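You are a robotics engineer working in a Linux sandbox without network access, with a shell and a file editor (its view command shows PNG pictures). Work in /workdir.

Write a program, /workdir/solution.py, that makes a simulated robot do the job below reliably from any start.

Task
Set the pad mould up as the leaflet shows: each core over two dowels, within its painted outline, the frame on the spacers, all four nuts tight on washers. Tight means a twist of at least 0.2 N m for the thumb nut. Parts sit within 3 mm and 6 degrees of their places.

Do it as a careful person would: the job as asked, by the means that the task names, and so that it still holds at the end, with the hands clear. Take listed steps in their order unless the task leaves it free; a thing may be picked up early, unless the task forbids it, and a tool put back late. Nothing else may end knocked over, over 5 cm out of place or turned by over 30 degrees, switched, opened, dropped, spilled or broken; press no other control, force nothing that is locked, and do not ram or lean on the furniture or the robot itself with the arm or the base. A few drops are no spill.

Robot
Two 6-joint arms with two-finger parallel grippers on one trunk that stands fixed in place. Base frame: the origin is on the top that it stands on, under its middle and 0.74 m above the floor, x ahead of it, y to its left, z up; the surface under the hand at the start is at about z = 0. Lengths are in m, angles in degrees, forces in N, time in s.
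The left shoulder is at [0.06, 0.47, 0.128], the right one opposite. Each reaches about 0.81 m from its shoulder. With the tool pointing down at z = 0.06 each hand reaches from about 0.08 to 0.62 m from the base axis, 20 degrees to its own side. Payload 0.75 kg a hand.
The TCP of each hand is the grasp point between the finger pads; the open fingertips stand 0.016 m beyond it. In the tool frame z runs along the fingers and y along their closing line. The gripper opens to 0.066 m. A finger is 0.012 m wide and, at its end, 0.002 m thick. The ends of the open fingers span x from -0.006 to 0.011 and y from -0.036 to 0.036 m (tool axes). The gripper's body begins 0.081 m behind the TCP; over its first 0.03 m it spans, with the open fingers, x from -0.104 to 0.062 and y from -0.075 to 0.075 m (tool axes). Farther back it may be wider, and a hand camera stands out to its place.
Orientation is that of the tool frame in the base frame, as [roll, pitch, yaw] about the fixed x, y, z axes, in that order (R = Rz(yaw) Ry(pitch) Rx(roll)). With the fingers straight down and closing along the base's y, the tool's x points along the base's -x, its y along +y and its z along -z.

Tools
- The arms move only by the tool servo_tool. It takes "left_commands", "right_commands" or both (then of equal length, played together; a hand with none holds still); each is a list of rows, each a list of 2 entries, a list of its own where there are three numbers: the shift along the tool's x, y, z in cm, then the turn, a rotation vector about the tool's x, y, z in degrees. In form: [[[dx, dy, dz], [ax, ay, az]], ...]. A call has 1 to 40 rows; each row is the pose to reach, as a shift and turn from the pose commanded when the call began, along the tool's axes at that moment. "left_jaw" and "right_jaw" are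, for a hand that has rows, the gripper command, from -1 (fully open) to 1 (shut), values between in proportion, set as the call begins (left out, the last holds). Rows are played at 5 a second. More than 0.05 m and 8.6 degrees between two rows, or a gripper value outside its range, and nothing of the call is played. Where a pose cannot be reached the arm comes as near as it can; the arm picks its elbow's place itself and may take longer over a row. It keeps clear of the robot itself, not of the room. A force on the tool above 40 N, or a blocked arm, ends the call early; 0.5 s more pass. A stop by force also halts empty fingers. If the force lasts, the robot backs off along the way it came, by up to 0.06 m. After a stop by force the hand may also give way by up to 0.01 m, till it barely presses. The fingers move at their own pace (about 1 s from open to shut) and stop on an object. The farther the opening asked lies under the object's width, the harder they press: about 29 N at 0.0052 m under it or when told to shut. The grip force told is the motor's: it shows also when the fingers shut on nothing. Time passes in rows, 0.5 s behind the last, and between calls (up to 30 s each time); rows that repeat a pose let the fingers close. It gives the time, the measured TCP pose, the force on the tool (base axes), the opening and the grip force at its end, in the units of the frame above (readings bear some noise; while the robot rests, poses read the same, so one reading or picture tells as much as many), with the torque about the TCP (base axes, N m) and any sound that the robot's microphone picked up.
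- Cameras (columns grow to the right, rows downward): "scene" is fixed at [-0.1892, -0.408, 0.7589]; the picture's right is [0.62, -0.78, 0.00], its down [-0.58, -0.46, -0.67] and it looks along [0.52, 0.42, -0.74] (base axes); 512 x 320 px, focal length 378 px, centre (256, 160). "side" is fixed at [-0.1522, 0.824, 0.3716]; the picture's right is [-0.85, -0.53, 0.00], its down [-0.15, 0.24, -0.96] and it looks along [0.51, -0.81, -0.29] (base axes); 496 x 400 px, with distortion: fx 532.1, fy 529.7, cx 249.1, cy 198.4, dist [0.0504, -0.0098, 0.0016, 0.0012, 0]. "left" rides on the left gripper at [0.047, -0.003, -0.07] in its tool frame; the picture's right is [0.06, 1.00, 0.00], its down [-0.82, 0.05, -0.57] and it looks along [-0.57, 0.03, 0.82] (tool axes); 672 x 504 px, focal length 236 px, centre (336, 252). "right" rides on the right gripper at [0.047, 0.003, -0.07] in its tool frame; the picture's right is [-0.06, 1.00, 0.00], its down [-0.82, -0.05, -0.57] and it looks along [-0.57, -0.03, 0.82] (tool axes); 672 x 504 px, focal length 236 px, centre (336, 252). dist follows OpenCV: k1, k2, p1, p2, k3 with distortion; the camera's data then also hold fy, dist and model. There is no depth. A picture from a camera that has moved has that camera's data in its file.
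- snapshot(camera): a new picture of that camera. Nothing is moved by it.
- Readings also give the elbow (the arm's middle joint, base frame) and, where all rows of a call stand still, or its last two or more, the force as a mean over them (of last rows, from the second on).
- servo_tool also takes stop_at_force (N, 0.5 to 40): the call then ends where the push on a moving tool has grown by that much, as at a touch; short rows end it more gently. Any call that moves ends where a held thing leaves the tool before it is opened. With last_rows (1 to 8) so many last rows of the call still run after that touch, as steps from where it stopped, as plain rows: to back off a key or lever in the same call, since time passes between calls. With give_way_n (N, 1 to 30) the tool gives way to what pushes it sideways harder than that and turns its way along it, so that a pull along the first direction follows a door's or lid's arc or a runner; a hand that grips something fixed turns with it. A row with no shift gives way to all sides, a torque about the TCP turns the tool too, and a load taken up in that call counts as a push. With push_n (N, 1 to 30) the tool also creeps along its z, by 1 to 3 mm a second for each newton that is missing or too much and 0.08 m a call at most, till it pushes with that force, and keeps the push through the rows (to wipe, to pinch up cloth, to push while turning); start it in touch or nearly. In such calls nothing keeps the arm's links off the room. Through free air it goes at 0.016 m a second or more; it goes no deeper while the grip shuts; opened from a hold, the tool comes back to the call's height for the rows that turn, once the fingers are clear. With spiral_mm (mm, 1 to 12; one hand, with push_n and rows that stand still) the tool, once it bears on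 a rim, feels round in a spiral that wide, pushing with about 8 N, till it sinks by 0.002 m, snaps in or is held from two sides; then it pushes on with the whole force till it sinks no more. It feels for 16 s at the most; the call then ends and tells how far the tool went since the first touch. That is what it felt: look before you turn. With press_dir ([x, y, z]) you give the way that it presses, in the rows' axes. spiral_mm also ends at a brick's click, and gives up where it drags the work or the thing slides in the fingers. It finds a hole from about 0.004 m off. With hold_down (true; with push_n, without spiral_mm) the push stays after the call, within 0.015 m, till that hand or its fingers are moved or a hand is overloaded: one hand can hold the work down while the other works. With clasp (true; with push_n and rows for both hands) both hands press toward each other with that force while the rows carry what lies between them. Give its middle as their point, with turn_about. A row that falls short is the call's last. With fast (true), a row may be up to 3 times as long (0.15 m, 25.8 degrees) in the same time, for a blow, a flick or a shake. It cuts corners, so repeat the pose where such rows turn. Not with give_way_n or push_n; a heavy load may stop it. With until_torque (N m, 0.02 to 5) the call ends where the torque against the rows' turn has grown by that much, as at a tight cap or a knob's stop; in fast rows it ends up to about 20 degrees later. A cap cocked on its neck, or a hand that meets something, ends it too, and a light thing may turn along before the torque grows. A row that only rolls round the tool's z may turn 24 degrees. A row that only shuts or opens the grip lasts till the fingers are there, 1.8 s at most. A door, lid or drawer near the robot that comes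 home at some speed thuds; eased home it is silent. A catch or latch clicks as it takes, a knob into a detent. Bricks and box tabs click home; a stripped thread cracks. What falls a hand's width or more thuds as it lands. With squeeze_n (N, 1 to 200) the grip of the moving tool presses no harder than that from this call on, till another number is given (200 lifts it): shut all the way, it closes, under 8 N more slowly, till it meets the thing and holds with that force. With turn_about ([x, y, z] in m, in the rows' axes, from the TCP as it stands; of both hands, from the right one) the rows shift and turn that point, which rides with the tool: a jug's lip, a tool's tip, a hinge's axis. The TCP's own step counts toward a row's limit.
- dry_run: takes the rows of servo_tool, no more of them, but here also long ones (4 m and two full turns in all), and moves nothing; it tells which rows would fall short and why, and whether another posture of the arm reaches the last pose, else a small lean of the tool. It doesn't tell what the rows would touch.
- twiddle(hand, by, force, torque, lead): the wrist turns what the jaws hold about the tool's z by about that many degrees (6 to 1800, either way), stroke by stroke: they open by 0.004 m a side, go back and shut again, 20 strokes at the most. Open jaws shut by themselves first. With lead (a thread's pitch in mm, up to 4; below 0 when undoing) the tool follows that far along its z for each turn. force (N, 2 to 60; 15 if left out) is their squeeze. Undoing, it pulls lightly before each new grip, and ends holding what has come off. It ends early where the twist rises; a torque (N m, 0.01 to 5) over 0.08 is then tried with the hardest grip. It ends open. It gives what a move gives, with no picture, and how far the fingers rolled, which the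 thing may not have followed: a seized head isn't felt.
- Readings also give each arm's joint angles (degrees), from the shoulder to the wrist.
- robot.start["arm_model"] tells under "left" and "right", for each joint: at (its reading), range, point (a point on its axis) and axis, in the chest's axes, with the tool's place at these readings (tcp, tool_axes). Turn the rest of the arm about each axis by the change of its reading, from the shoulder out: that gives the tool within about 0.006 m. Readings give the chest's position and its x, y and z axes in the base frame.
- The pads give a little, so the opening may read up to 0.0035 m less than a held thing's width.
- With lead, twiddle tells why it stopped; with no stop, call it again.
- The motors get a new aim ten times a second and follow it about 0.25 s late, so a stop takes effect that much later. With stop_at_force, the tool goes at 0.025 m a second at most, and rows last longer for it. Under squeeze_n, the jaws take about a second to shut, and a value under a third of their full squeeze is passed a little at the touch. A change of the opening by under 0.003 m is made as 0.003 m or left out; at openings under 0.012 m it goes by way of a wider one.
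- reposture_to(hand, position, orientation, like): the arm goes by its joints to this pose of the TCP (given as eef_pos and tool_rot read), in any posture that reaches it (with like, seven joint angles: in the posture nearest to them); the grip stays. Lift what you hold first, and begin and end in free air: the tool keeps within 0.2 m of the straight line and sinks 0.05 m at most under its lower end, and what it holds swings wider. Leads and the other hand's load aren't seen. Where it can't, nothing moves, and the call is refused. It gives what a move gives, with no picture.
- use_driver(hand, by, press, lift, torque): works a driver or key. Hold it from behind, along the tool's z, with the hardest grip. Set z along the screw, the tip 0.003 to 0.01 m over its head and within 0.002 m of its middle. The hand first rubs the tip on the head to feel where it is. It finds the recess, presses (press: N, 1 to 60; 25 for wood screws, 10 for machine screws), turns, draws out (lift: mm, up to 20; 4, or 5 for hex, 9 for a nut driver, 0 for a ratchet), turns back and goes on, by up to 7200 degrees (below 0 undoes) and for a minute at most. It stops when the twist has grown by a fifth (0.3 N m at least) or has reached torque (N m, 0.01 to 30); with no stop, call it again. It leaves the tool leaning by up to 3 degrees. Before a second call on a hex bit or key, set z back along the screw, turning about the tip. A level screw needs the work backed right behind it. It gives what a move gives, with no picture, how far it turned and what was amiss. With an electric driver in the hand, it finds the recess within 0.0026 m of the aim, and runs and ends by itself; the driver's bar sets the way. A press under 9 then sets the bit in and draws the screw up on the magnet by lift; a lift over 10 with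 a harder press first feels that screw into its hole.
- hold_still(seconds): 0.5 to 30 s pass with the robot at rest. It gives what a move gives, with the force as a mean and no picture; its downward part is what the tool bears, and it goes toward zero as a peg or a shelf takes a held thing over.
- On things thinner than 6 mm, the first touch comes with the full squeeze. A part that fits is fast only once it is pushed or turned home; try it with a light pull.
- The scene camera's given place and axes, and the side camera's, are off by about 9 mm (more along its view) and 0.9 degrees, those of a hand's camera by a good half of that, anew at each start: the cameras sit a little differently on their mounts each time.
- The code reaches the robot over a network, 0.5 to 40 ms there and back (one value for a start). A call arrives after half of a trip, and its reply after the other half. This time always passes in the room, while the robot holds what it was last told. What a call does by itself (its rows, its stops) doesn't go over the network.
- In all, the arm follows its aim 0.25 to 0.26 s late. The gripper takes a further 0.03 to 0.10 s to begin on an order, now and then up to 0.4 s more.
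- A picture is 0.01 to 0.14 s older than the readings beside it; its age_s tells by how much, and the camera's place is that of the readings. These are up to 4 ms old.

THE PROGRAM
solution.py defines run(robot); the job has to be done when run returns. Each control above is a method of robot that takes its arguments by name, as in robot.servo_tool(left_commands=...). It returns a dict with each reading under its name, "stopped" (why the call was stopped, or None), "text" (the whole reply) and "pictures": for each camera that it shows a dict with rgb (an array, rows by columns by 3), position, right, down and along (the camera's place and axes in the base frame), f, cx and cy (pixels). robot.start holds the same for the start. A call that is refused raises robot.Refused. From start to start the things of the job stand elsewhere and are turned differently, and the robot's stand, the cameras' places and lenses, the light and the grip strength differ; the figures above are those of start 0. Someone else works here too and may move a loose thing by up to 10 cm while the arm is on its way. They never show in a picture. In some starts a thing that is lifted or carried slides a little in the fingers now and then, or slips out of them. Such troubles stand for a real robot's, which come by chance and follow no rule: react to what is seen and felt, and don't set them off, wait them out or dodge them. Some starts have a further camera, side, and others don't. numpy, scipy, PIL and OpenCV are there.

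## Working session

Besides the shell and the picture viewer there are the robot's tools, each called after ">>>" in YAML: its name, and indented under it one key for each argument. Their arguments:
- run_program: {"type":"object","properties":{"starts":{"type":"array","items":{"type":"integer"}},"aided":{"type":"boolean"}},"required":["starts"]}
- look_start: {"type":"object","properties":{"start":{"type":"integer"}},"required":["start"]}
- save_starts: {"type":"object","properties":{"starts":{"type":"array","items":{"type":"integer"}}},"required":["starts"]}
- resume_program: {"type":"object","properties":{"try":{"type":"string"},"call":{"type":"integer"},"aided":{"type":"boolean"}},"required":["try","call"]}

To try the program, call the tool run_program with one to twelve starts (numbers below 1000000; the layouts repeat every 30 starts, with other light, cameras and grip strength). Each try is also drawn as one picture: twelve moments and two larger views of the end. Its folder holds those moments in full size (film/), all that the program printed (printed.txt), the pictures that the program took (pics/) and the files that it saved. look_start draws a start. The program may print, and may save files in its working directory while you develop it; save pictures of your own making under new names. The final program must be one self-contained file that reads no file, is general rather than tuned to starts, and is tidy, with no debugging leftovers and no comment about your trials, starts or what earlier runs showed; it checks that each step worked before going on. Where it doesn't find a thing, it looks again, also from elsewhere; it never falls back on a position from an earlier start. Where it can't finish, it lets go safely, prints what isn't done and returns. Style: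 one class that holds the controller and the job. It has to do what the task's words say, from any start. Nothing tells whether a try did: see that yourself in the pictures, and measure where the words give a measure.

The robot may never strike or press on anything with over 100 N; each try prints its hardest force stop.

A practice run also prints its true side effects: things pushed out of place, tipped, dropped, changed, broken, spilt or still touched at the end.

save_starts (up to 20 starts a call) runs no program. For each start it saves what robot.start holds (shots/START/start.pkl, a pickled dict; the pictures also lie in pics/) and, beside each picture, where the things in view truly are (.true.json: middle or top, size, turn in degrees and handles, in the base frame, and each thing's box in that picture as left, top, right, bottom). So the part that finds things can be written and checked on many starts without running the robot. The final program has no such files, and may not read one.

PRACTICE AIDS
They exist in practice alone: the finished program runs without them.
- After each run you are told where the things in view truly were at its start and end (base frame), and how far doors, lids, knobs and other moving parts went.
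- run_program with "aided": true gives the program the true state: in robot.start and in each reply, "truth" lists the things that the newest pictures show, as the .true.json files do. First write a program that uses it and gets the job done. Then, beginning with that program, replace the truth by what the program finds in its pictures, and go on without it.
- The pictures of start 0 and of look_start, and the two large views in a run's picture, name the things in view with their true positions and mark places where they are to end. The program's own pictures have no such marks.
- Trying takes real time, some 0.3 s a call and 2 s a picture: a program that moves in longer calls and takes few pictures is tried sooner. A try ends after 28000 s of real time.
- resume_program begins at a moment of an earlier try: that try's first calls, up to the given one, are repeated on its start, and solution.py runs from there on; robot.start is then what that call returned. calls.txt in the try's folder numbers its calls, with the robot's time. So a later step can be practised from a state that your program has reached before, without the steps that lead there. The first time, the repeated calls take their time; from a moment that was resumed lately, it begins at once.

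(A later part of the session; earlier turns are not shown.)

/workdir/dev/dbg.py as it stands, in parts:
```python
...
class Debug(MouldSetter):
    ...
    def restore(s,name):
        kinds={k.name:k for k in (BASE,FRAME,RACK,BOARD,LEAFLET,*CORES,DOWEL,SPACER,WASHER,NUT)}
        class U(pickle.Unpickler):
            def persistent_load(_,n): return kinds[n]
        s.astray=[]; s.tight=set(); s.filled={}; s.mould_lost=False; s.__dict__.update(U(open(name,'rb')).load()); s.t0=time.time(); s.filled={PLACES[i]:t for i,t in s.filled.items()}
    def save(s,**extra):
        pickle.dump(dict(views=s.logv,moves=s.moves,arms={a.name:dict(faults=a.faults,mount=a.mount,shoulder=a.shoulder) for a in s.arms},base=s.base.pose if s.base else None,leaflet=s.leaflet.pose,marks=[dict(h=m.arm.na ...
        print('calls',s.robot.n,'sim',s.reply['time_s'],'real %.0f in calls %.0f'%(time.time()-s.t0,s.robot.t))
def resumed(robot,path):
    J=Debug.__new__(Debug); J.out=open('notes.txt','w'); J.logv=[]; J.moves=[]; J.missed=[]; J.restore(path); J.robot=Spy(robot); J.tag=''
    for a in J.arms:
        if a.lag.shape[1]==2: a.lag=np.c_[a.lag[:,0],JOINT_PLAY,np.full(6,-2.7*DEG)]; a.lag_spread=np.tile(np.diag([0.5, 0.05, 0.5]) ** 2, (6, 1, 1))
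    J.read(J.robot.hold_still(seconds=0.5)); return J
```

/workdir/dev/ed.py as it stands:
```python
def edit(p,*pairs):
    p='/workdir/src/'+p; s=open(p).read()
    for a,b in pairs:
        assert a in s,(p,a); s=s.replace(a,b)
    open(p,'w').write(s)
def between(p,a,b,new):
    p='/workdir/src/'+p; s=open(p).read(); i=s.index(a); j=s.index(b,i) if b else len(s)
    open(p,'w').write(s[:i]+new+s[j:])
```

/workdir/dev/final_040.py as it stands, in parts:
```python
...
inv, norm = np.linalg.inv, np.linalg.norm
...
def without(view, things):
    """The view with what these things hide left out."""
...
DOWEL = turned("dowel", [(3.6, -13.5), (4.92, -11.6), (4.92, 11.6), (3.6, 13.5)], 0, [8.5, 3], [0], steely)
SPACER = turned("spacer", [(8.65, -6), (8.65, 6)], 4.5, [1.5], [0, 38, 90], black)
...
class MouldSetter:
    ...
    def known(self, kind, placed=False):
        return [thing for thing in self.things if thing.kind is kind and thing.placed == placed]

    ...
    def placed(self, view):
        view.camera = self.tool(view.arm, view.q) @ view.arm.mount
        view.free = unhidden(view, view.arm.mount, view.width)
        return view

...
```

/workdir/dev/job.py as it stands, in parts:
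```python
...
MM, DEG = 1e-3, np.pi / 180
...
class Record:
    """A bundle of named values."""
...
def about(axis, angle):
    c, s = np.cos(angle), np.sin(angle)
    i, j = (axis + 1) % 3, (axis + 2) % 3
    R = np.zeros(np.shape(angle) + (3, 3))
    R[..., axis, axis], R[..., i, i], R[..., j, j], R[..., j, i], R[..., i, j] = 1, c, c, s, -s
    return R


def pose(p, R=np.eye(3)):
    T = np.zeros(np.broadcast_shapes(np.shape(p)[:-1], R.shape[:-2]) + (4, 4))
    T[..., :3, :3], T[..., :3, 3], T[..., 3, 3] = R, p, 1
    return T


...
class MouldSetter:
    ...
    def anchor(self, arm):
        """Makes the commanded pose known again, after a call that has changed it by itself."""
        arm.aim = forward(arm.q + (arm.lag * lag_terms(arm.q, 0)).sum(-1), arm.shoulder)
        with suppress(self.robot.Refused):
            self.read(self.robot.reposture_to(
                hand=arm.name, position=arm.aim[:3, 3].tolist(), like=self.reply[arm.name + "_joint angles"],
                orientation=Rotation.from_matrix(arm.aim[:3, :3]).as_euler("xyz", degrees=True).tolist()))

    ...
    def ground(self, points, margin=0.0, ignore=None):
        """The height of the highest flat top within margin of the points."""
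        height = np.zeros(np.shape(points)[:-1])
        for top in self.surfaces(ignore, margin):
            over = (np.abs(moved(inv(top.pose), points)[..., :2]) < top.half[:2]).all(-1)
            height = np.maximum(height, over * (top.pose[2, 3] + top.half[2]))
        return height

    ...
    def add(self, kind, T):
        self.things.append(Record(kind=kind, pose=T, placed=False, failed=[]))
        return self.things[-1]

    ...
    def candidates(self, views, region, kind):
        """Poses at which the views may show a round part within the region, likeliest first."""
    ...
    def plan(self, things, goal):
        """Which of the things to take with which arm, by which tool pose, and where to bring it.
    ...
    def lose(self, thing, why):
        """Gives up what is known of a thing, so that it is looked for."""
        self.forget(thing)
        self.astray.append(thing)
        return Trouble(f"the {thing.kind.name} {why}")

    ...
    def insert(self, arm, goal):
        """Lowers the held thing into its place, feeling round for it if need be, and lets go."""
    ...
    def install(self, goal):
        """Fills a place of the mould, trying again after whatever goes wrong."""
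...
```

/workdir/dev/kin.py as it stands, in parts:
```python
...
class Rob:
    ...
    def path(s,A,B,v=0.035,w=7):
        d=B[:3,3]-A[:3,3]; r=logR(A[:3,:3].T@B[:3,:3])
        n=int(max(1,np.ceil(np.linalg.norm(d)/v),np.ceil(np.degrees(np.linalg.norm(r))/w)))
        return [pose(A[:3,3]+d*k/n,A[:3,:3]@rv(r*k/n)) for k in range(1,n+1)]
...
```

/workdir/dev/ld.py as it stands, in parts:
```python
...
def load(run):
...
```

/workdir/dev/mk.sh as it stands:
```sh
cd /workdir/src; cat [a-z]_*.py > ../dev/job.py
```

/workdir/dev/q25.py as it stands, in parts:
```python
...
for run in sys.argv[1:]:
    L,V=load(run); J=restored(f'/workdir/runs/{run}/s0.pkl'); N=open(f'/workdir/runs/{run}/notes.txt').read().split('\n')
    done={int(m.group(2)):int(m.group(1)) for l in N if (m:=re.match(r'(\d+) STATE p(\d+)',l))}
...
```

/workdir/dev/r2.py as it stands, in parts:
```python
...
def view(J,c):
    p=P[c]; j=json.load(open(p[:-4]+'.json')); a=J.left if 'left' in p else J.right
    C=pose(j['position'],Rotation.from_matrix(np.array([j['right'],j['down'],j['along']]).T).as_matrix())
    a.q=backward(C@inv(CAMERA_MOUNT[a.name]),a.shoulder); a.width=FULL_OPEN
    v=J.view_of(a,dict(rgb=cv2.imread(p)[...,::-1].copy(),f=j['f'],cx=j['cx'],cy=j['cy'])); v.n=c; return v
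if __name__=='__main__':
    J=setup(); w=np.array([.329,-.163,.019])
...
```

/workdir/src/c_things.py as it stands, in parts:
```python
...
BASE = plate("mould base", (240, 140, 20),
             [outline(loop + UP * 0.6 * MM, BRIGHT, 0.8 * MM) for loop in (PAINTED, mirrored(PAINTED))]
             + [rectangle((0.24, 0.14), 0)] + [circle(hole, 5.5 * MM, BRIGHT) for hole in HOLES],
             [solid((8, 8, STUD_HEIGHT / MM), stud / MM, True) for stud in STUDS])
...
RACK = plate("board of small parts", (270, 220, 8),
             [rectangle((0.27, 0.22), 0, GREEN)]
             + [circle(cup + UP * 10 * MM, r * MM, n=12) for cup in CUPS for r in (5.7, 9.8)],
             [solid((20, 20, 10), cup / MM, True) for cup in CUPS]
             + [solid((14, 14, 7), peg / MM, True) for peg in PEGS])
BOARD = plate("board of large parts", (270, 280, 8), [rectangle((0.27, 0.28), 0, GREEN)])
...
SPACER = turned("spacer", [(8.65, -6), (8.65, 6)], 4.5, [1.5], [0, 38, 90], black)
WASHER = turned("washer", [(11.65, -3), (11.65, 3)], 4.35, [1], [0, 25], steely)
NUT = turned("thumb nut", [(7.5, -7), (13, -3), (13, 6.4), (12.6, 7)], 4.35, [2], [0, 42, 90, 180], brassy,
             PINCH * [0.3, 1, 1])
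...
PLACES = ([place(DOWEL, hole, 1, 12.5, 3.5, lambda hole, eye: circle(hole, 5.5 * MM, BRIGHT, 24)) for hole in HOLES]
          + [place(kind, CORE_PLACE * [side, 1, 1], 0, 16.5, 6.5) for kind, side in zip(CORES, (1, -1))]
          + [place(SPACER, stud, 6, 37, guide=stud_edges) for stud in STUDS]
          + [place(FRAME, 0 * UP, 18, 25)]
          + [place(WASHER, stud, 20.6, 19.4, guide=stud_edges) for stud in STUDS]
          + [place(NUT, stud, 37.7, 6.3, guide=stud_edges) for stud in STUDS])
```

View /workdir/v/t.png

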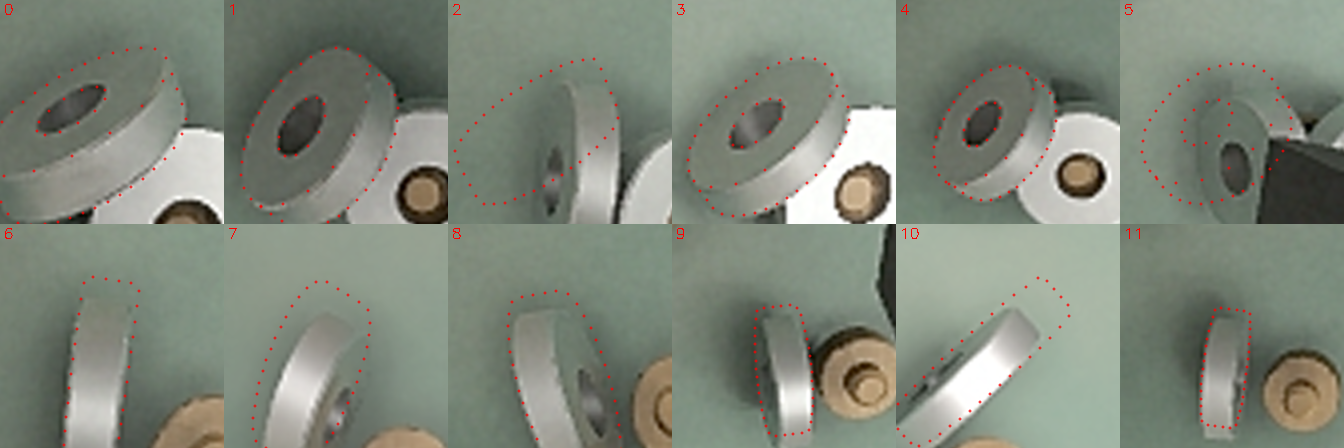

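```bash
cd /workdir/dev && cat > e1.py <<'E'
from ed import *
edit('c_things.py',("[1], [0, 25], steely","[1], [0, 25, 60, 90], steely"))
E
python3 e1.py; sh mk.sh; cat > r3.py <<'E'
from r2 import *
import time
J=Debug.__new__(Debug); J.out=open('/dev/null','w'); J.logv=[]; J.restore('/workdir/runs/041_start191/s0.pkl'); J.robot=Record(n=0)
J.things=[t for t in J.things if t.kind in (BASE,RACK,BOARD,NUT)]
for g in PLACES[:14]: t=J.add(g.kind,J.base.pose@g.pose); t.placed=True
w=np.array([.329,-.163,.019])
for lo,hi in ((557,577),(657,686),(687,760)):
    V=[view(J,c) for c in P if lo<=c<=hi]; t=time.time()
    C=J.candidates(V,(.2,.45,-.29,-.04) if lo<687 else (0.1,.55,-.4,.05),WASHER)
    print(lo,len(V),'%.1fs'%(time.time()-t))
    for f in C[:5]: print('  %.2f'%f.score,f.pose[:3,3]/MM,'%.0f %.0f'%(np.arccos(abs(f.pose[2,2]))/DEG,np.arctan2(f.pose[1,2],f.pose[0,2])/DEG))
for lean in (60,90):
  for xy in ((.334,-.165),(.4,-.2),(.22,-.05),(.45,-.02)):
    for yaw in (0,50,100,140):
        z=J.ground(np.array([*xy,0]))
        th=J.add(WASHER,pose([*xy,z+WASHER.radius*np.sin(lean*DEG)+WASHER.rise*np.cos(lean*DEG)],about(2,yaw*DEG)@about(1,lean*DEG)))
        try:
            arm,_,g,rest=J.plan([th],PLACES[14]); print(lean,xy,yaw,arm.name,'tilt %.0f'%(np.arccos(-g[2,2])/DEG),None if rest is None else (rest[:3,3]/MM,round(rest[2,2],1))); J.things.remove(th)
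        except Trouble as e: print(lean,xy,yaw,e); J.missed.clear()
E
python3 r3.py
```

```text
557 11 3.6s
  0.65 [ 328.85 -146.84   18.  ] 0 -76
  0.53 [ 331.81 -255.5    18.  ] 0 122
  0.47 [ 333.3  -162.93   19.24] 64 -95
  0.32 [ 332.76 -256.47   19.59] 56 130
  0.30 [ 333.5  -257.85   15.64] 25 117
657 15 3.8s
  0.61 [ 335.42 -156.7    19.65] 90 141
  0.25 [ 238.16 -288.02   11.65] 90 90
  0.23 [ 336.33 -157.99   20.28] 68 131
  0.22 [ 247.05 -289.9    19.65] 90 90
  0.19 [ 338.59 -150.85   19.65] 90 161
687 35 25.0s
  0.44 [ 335.37 -157.09   19.65] 90 140
  0.19 [ 335.98 -157.49   19.87] 65 142
60 (0.334, -0.165) 0 the washer can't be brought to its place by either hand
60 (0.334, -0.165) 50 the washer can't be brought to its place by either hand
60 (0.334, -0.165) 100 left tilt 35 None
60 (0.334, -0.165) 140 left tilt 35 None
60 (0.4, -0.2) 0 right tilt 30 (array([420.,  30.,   3.]), np.float64(1.0))
60 (0.4, -0.2) 50 right tilt 30 (array([420.,  30.,   3.]), np.float64(1.0))
60 (0.4, -0.2) 100 left tilt 55 None
60 (0.4, -0.2) 140 right tilt 30 (array([420.,  30.,   3.]), np.float64(1.0))
60 (0.22, -0.05) 0 left tilt 15 None
60 (0.22, -0.05) 50 the washer can't be brought to its place by either hand
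60 (0.22, -0.05) 100 left tilt 20 None
60 (0.22, -0.05) 140 right tilt 10 (array([420.,  30.,   3.]), np.float64(1.0))
60 (0.45, -0.02) 0 right tilt 15 (array([ 270.  , -130.  ,   19.65]), np.float64(0.0))
60 (0.45, -0.02) 50 right tilt 15 (array([ 270.  , -130.  ,   19.65]), np.float64(0.0))
60 (0.45, -0.02) 100 left tilt 30 None
60 (0.45, -0.02) 140 left tilt 30 None
90 (0.334, -0.165) 0 the washer can't be brought to its place by either hand
90 (0.334, -0.165) 50 right tilt 30 (array([420.  , -30.  ,  11.65]), np.float64(0.0))
90 (0.334, -0.165) 100 left tilt 45 None
90 (0.334, -0.165) 140 left tilt 35 None
90 (0.4, -0.2) 0 right tilt 45 (array([420.,  30.,   3.]), np.float64(1.0))
90 (0.4, -0.2) 50 right tilt 35 (array([380.,  40.,   3.]), np.float64(1.0))
90 (0.4, -0.2) 100 left tilt 55 None
90 (0.4, -0.2) 140 right tilt 45 (array([420.,  30.,   3.]), np.float64(1.0))
90 (0.22, -0.05) 0 right tilt 0 (array([420.  , -30.  ,  11.65]), np.float64(0.0))
90 (0.22, -0.05) 50 the washer can't be brought to its place by either hand
90 (0.22, -0.05) 100 right tilt 0 (array([420.  , -30.  ,  11.65]), np.float64(0.0))
90 (0.22, -0.05) 140 right tilt 50 (array([420.,  30.,   3.]), np.float64(1.0))
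90 (0.45, -0.02) 0 left tilt 35 None
90 (0.45, -0.02) 50 right tilt 40 (array([390., -90.,  11.]), np.float64(1.0))
90 (0.45, -0.02) 100 left tilt 45 None
90 (0.45, -0.02) 140 left tilt 35 None
```

```bash
cd /workdir && sed -n '640,657p' runs/040_start191/calls.txt | tr '\n' ';'; cat > solution.py <<'E'
import sys; sys.path.insert(0,'/workdir/dev')
from dbg import *
def run(robot):
    J=resumed(robot,'/workdir/runs/041_start191/s0.pkl')
    late=J.reply['time_s']>900
    for a in J.arms: J.anchor(a)
    n=14 if late else 12
    J.things=[t for t in J.things if t.kind in (BASE,RACK,BOARD,NUT)]
    for g in PLACES[:n]: t=J.add(g.kind,J.base.pose@g.pose); t.placed=True; J.filled[g]=t
    t=J.add(WASHER,pose([.33,-.19,.05])); J.lose(t,'')
    try:
        for g in PLACES[n:15]: J.install(g)
    except Stuck as e: print(e)
    finally: J.save()
E
```

```text
640 962.1 s snapshot;641 963.7 s servo_tool;642 965.1 s servo_tool;643 966.4 s servo_tool;644 967.5 s servo_tool;645 968.7 s servo_tool;646 969.8 s servo_tool;647 971.2 s servo_tool;648 972.1 s servo_tool;649 973.6 s servo_tool;650 975.2 s servo_tool;651 976.1 s servo_tool;652 978.1 s servo_tool;653 979.2 s servo_tool;654 979.2 s snapshot;655 980.0 s servo_tool;656 985.0 s servo_tool;657 985.0 s snapshot;
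```

>>> resume_program:
  try: "040_start191"
  call: 654

```text
start 191: the program ran to its end; ended at 1049 s after 49 calls; force stops 0; side effects: none; picture: runs/042_start191/film.png
truly, at the start (base frame, m): mould base middle [0.29, 0.106, 0.029], turned -93.0 degrees; left pad core middle [0.262, 0.292, 0.026], turned -94.0 degrees; right pad core middle [0.262, 0.49, 0.026], turned 135.0 degrees; clamp frame middle [0.415, 0.407, 0.032], turned -89.0 degrees; dowel pin middle [0.473, -0.288, 0.022], turned 140.0 degrees; spacer sleeve middle [0.311, -0.049, 0.006], turned -175.0 degrees; thick washer middle [0.323, -0.099, 0.018], turned 90.0 degrees; dowel pin middle [0.355, -0.251, 0.022], turned -165.0 degrees; spacer sleeve middle [0.394, -0.298, 0.01], turned 132.0 degrees; thick washer middle [0.323, -0.153, 0.018], turned 90.0 degrees; dowel pin middle [0.418, -0.147, 0.022], turned 134.0 degrees; spacer sleeve middle [0.421, -0.181, 0.014], turned -32.0 degrees; thick washer middle [0.323, -0.207, 0.018], turned 90.0 degrees; dowel pin middle [0.463, -0.172, 0.022], turned -115.0 degrees; spacer sleeve middle [0.46, -0.13, 0.014], turned -51.0 degrees; thick washer middle [0.323, -0.261, 0.018], turned 90.0 degrees
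truly, at the end (base frame, m): mould base middle [0.29, 0.106, 0.029], turned -93.0 degrees; left pad core middle [0.293, 0.155, 0.038], turned -93.0 degrees; right pad core middle [0.287, 0.057, 0.038], turned -93.0 degrees; clamp frame middle [0.291, 0.106, 0.056], turned -93.0 degrees; dowel pin middle [0.275, 0.152, 0.021], turned -171.0 degrees; spacer sleeve middle [0.246, 0.211, 0.026], turned -26.0 degrees; thick washer middle [0.246, 0.211, 0.04], turned -144.0 degrees; dowel pin middle [0.317, 0.152, 0.021], turned -25.0 degrees; spacer sleeve middle [0.346, 0.205, 0.026], turned -9.0 degrees; thick washer middle [0.235, 0.007, 0.04], turned 169.0 degrees; dowel pin middle [0.311, 0.058, 0.021], turned -3.0 degrees; spacer sleeve middle [0.334, 0.002, 0.026], turned -54.0 degrees; thick washer middle [0.346, 0.205, 0.04], turned 20.0 degrees; dowel pin middle [0.27, 0.062, 0.021], turned -29.0 degrees; spacer sleeve middle [0.235, 0.008, 0.026], turned 77.0 degrees; thick washer middle [0.335, 0.002, 0.04], turned 22.0 degrees
calls 49 sim 1048.5 real 65 in calls 59
```

```bash
cd /workdir && cut -c1-150 runs/042_start191/notes.txt
```

```text
22 FOUND washer 0.56 [ 334.8 -157.  19.6] lean 90
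22 LOOKED washer [ 330. -190. 120.] 9 1 [[335.0, -157.0, 20.0]]
22 PICK washer left [ 334.8 -157.  19.6] tilt 35 
25   relocate washer 0.61 0.78 [-1.2 1.1 -0.1]
30   at grasp [ 0. -0.3 -1.3] width 20.5
31   in hand 0.69 [ 0.6 -0.  0.1 -0.  0.2 -0. ] w 20.5
34   in hand 0.57 [-0.5 -0.  0.1 -0. -0.7 -0. ] w 20.2
34   mould 154 0.94 [ 0.8 -0.8 -1.5]
34   guide 2 0.29 [ 0. -0.1 0. ]
43   over [0. 0. 0.]
44   sink 15.4 [ 0.8 2.3 12. ] [1.2, -1.8, 14.7]
45   sink 4.3 [ 0.3 -0.  3.4] [1.4, 0.3, 11.4]
49   mould 159 0.91 [-0.3 -0.1 -1.4]
49   guide 6 0.30 [-0.2 0.4 -0. ]
49   seated washer 0.70 [-0.7 -0.8 0.9 0.1 -0.1 -0. ]
```

>>> resume_program:
  try: "040_start191"
  call: 555

```text
start 191: the program ran to its end; ended at 1024 s after 126 calls; force stops 0; side effects: none; picture: runs/043_start191/film.png
truly, at the start (base frame, m): mould base middle [0.29, 0.106, 0.029], turned -93.0 degrees; left pad core middle [0.262, 0.292, 0.026], turned -94.0 degrees; right pad core middle [0.262, 0.49, 0.026], turned 135.0 degrees; clamp frame middle [0.415, 0.407, 0.032], turned -89.0 degrees; dowel pin middle [0.473, -0.288, 0.022], turned 140.0 degrees; spacer sleeve middle [0.311, -0.049, 0.006], turned -175.0 degrees; thick washer middle [0.323, -0.099, 0.018], turned 90.0 degrees; dowel pin middle [0.355, -0.251, 0.022], turned -165.0 degrees; spacer sleeve middle [0.394, -0.298, 0.01], turned 132.0 degrees; thick washer middle [0.323, -0.153, 0.018], turned 90.0 degrees; dowel pin middle [0.418, -0.147, 0.022], turned 134.0 degrees; spacer sleeve middle [0.421, -0.181, 0.014], turned -32.0 degrees; thick washer middle [0.323, -0.207, 0.018], turned 90.0 degrees; dowel pin middle [0.463, -0.172, 0.022], turned -115.0 degrees; spacer sleeve middle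 [0.46, -0.13, 0.014], turned -51.0 degrees; thick washer middle [0.323, -0.261, 0.018], turned 90.0 degrees
truly, at the end (base frame, m): mould base middle [0.29, 0.106, 0.029], turned -93.0 degrees; left pad core middle [0.293, 0.155, 0.038], turned -93.0 degrees; right pad core middle [0.287, 0.057, 0.038], turned -93.0 degrees; clamp frame middle [0.291, 0.106, 0.056], turned -94.0 degrees; dowel pin middle [0.275, 0.152, 0.021], turned -171.0 degrees; spacer sleeve middle [0.246, 0.211, 0.026], turned -26.0 degrees; thick washer middle [0.246, 0.211, 0.04], turned -144.0 degrees; dowel pin middle [0.317, 0.152, 0.021], turned -25.0 degrees; spacer sleeve middle [0.346, 0.205, 0.026], turned -9.0 degrees; thick washer middle [0.235, 0.007, 0.04], turned -173.0 degrees; dowel pin middle [0.311, 0.058, 0.021], turned -3.0 degrees; spacer sleeve middle [0.334, 0.002, 0.026], turned -54.0 degrees; thick washer middle [0.346, 0.206, 0.04], turned 4.0 degrees; dowel pin middle [0.27, 0.062, 0.021], turned -29.0 degrees; spacer sleeve middle [0.235, 0.008, 0.026], turned 77.0 degrees; thick washer middle [0.335, 0.002, 0.04], turned 22.0 degrees
calls 126 sim 1024.3 real 152 in calls 141
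```

```bash
cd /workdir && cp dev/final_040.py solution.py; grep -a "FOUND\|PICK\|TROUBLE" runs/043_start191/notes.txt | cut -c1-120; ls runs/*/log.pkl | wc -l; ls -d runs/03[0-9]*/log.pkl | tr '\n' ' '; nproc; cd dev; cat > r4.py <<'E'
from ld import *
import glob
from multiprocessing import Pool
def one(d):
    run=d.split('/')[-2]
    try:
        L,V=load(run)
        J=Debug.__new__(Debug); J.out=open('/dev/null','w'); J.logv=[]; J.restore(f'/workdir/runs/{run}/s0.pkl'); J.robot=Record(n=0)
    except Exception as e: return run+' skip '+str(e)[:40]
    true=[t for t in J.things if t.kind is WASHER]
    J.things=[t for t in J.things if t.kind not in (WASHER,SPACER,DOWEL)]
    for v in V: v.arm=getattr(J,v.arm.name)
    V=[v for v in V if v.tag=='parts' and v.arm is J.right][4:22]
    V=[without(J.placed(v),[J.base]) for v in V]
    x,y=J.known(RACK)[0].pose[:2,3]
    C=J.candidates(V,(0.02,x+.2,y-.26,y+.24),WASHER)
    near=lambda f:[norm((f.pose-t.pose)[:3,3])<6*MM for t in true]
    good=[max([f.score for f in C if near(f)[i] and f.pose[2,2]>.98],default=0) for i in range(len(true))]
    same=max([f.score-good[int(np.argmax(near(f)))] for f in C if any(near(f)) and abs(f.pose[2,2])<.7],default=-1)
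    bad=[(round(f.score,2),round(np.arccos(abs(f.pose[2,2]))/DEG)) for f in C if not any(near(f))][:2]
    return '%s least true %.2f steep-minus-flat %.2f false %s'%(run,min(good),same,[(float(a),int(b)) for a,b in bad])
if __name__=='__main__':
    D=[d for d in sorted(glob.glob('/workdir/runs/0[23][0-9]*/log.pkl')) if glob.glob(d.replace('log.pkl','s0.pkl'))][-36:]
    with Pool(3) as p:
        for r in p.imap(one,D): print(r,flush=True)
E
OMP_NUM_THREADS=1 timeout 560 python3 r4.py
```

```text
22 FOUND washer 0.74 [ 331.4 -255.1  18. ] lean 0
22 FOUND washer 0.70 [ 328.5 -146.6  18. ] lean 0
22 FOUND washer 0.55 [ 332.6 -162.7  19.4] lean 65
22 PICK washer right [ 331.4 -255.1  18. ] tilt 0 
43 PICK washer right [ 328.5 -146.6  18. ] tilt 0 
78 PICK washer right [ 332.6 -162.7  19.4] tilt 35 [420. 30.  3.]
95 PICK washer left [418.6 30.5  3. ] tilt 0 
94
runs/030_start60/log.pkl runs/030_start65/log.pkl runs/030_start67/log.pkl runs/030_start68/log.pkl runs/030_start70/log.pkl runs/030_start72/log.pkl runs/030_start79/log.pkl runs/030_start80/log.pkl runs/030_start82/log.pkl runs/030_start83/log.pkl runs/031_start101/log.pkl runs/031_start103/log.pkl runs/031_start104/log.pkl runs/031_start105/log.pkl runs/031_start107/log.pkl runs/031_start108/log.pkl runs/031_start111/log.pkl runs/031_start114/log.pkl runs/031_start115/log.pkl runs/031_start116/log.pkl runs/032_start117/log.pkl runs/032_start118/log.pkl runs/032_start119/log.pkl runs/032_start121/log.pkl runs/032_start122/log.pkl runs/032_start124/log.pkl runs/032_start126/log.pkl runs/032_start131/log.pkl runs/032_start132/log.pkl runs/032_start142/log.pkl runs/033_start16/log.pkl runs/033_start20/log.pkl runs/033_start3/log.pkl runs/033_start8/log.pkl runs/035_start169/log.pkl runs/036_start169/log.pkl runs/037_start169/log.pkl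 runs/038_start169/log.pkl runs/038_start170/log.pkl runs/039_start169/log.pkl 2
027_start6 least true 0.68 steep-minus-flat -0.41 false [(0.21, 0), (0.21, 90)]
027_start7 least true 0.68 steep-minus-flat -0.42 false [(0.25, 90), (0.23, 90)]
027_start8 least true 0.70 steep-minus-flat -0.40 false [(0.21, 0), (0.2, 90)]
029_start33 least true 0.70 steep-minus-flat -0.41 false [(0.25, 90), (0.24, 90)]
029_start39 least true 0.69 steep-minus-flat -0.44 false [(0.19, 90), (0.19, 90)]
029_start46 least true 0.68 steep-minus-flat -0.41 false [(0.18, 90), (0.18, 90)]
030_start60 least true 0.67 steep-minus-flat -0.41 false [(0.25, 90), (0.18, 90)]
030_start65 least true 0.70 steep-minus-flat -0.41 false [(0.19, 90), (0.19, 90)]
030_start67 least true 0.67 steep-minus-flat -0.40 false [(0.21, 90), (0.2, 90)]
030_start68 least true 0.66 steep-minus-flat -0.38 false [(0.22, 90), (0.22, 90)]
030_start70 least true 0.69 steep-minus-flat -0.43 false [(0.18, 90)]
030_start72 least true 0.68 steep-minus-flat -0.40 false [(0.21, 59), (0.19, 90)]
030_start79 least true 0.68 steep-minus-flat -0.40 false [(0.23, 90), (0.22, 90)]
030_start80 least true 0.65 steep-minus-flat -0.37 false [(0.27, 90), (0.22, 0)]
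030_start82 least true 0.69 steep-minus-flat -0.40 false [(0.19, 90), (0.18, 0)]
030_start83 least true 0.68 steep-minus-flat -0.41 false [(0.25, 90), (0.22, 90)]
031_start101 least true 0.64 steep-minus-flat -0.38 false [(0.18, 90), (0.17, 90)]
031_start103 least true 0.70 steep-minus-flat -0.42 false [(0.18, 90)]
031_start104 least true 0.68 steep-minus-flat -0.41 false [(0.21, 90), (0.19, 90)]
031_start105 least true 0.69 steep-minus-flat -0.42 false [(0.21, 90), (0.2, 58)]
031_start107 least true 0.66 steep-minus-flat -0.37 false [(0.19, 63), (0.19, 90)]
031_start108 least true 0.70 steep-minus-flat -0.45 false [(0.24, 90), (0.23, 90)]
031_start111 least true 0.68 steep-minus-flat -0.41 false [(0.22, 0), (0.18, 90)]
031_start114 least true 0.67 steep-minus-flat -0.41 false [(0.19, 90), (0.18, 60)]
031_start115 least true 0.70 steep-minus-flat -0.43 false [(0.27, 90), (0.2, 90)]
031_start116 least true 0.68 steep-minus-flat -0.41 false [(0.31, 90), (0.21, 0)]
032_start117 least true 0.70 steep-minus-flat -0.45 false [(0.29, 90)]
032_start118 least true 0.66 steep-minus-flat -0.38 false [(0.18, 90)]
032_start119 least true 0.68 steep-minus-flat -0.42 false [(0.43, 90), (0.27, 90)]
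032_start121 least true 0.67 steep-minus-flat -0.43 false [(0.19, 90), (0.17, 0)]
032_start122 least true 0.69 steep-minus-flat -0.43 false [(0.2, 90), (0.19, 59)]
032_start124 least true 0.69 steep-minus-flat -0.41 false [(0.21, 60), (0.21, 90)]
032_start126 least true 0.68 steep-minus-flat -0.42 false [(0.24, 90), (0.24, 90)]
032_start131 least true 0.67 steep-minus-flat -0.37 false [(0.22, 90), (0.22, 90)]
032_start132 least true 0.68 steep-minus-flat -0.43 false [(0.2, 59), (0.19, 90)]
032_start142 least true 0.69 steep-minus-flat -0.41 false [(0.24, 90), (0.21, 90)]
```

```bash
cd /workdir && sh dev/mk.sh && python3 dev/final.py && diff dev/final_solution.py dev/final_040.py; cp dev/final_solution.py dev/final_044.py && cp dev/final_044.py solution.py
```

```text
1812 lines; long: []
unused def run
unused def __init__
unused def __init__
unused arg tool self
unused arg joints self
unused arg learn_lag self
unused arg paced self
unused arg spheres self
unused arg clearance self
unused arg facing self
unused arg find_mount self
unused arg fit_large self
unused arg leaning_leaflet self
unused arg resting_poses self
unused arg fit_part self
unused arg opening self
unused arg gripping self
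unused arg centred self
623c623
< WASHER = turned("washer", [(11.65, -3), (11.65, 3)], 4.35, [1], [0, 25, 60, 90], steely)
---
> WASHER = turned("washer", [(11.65, -3), (11.65, 3)], 4.35, [1], [0, 25], steely)
```

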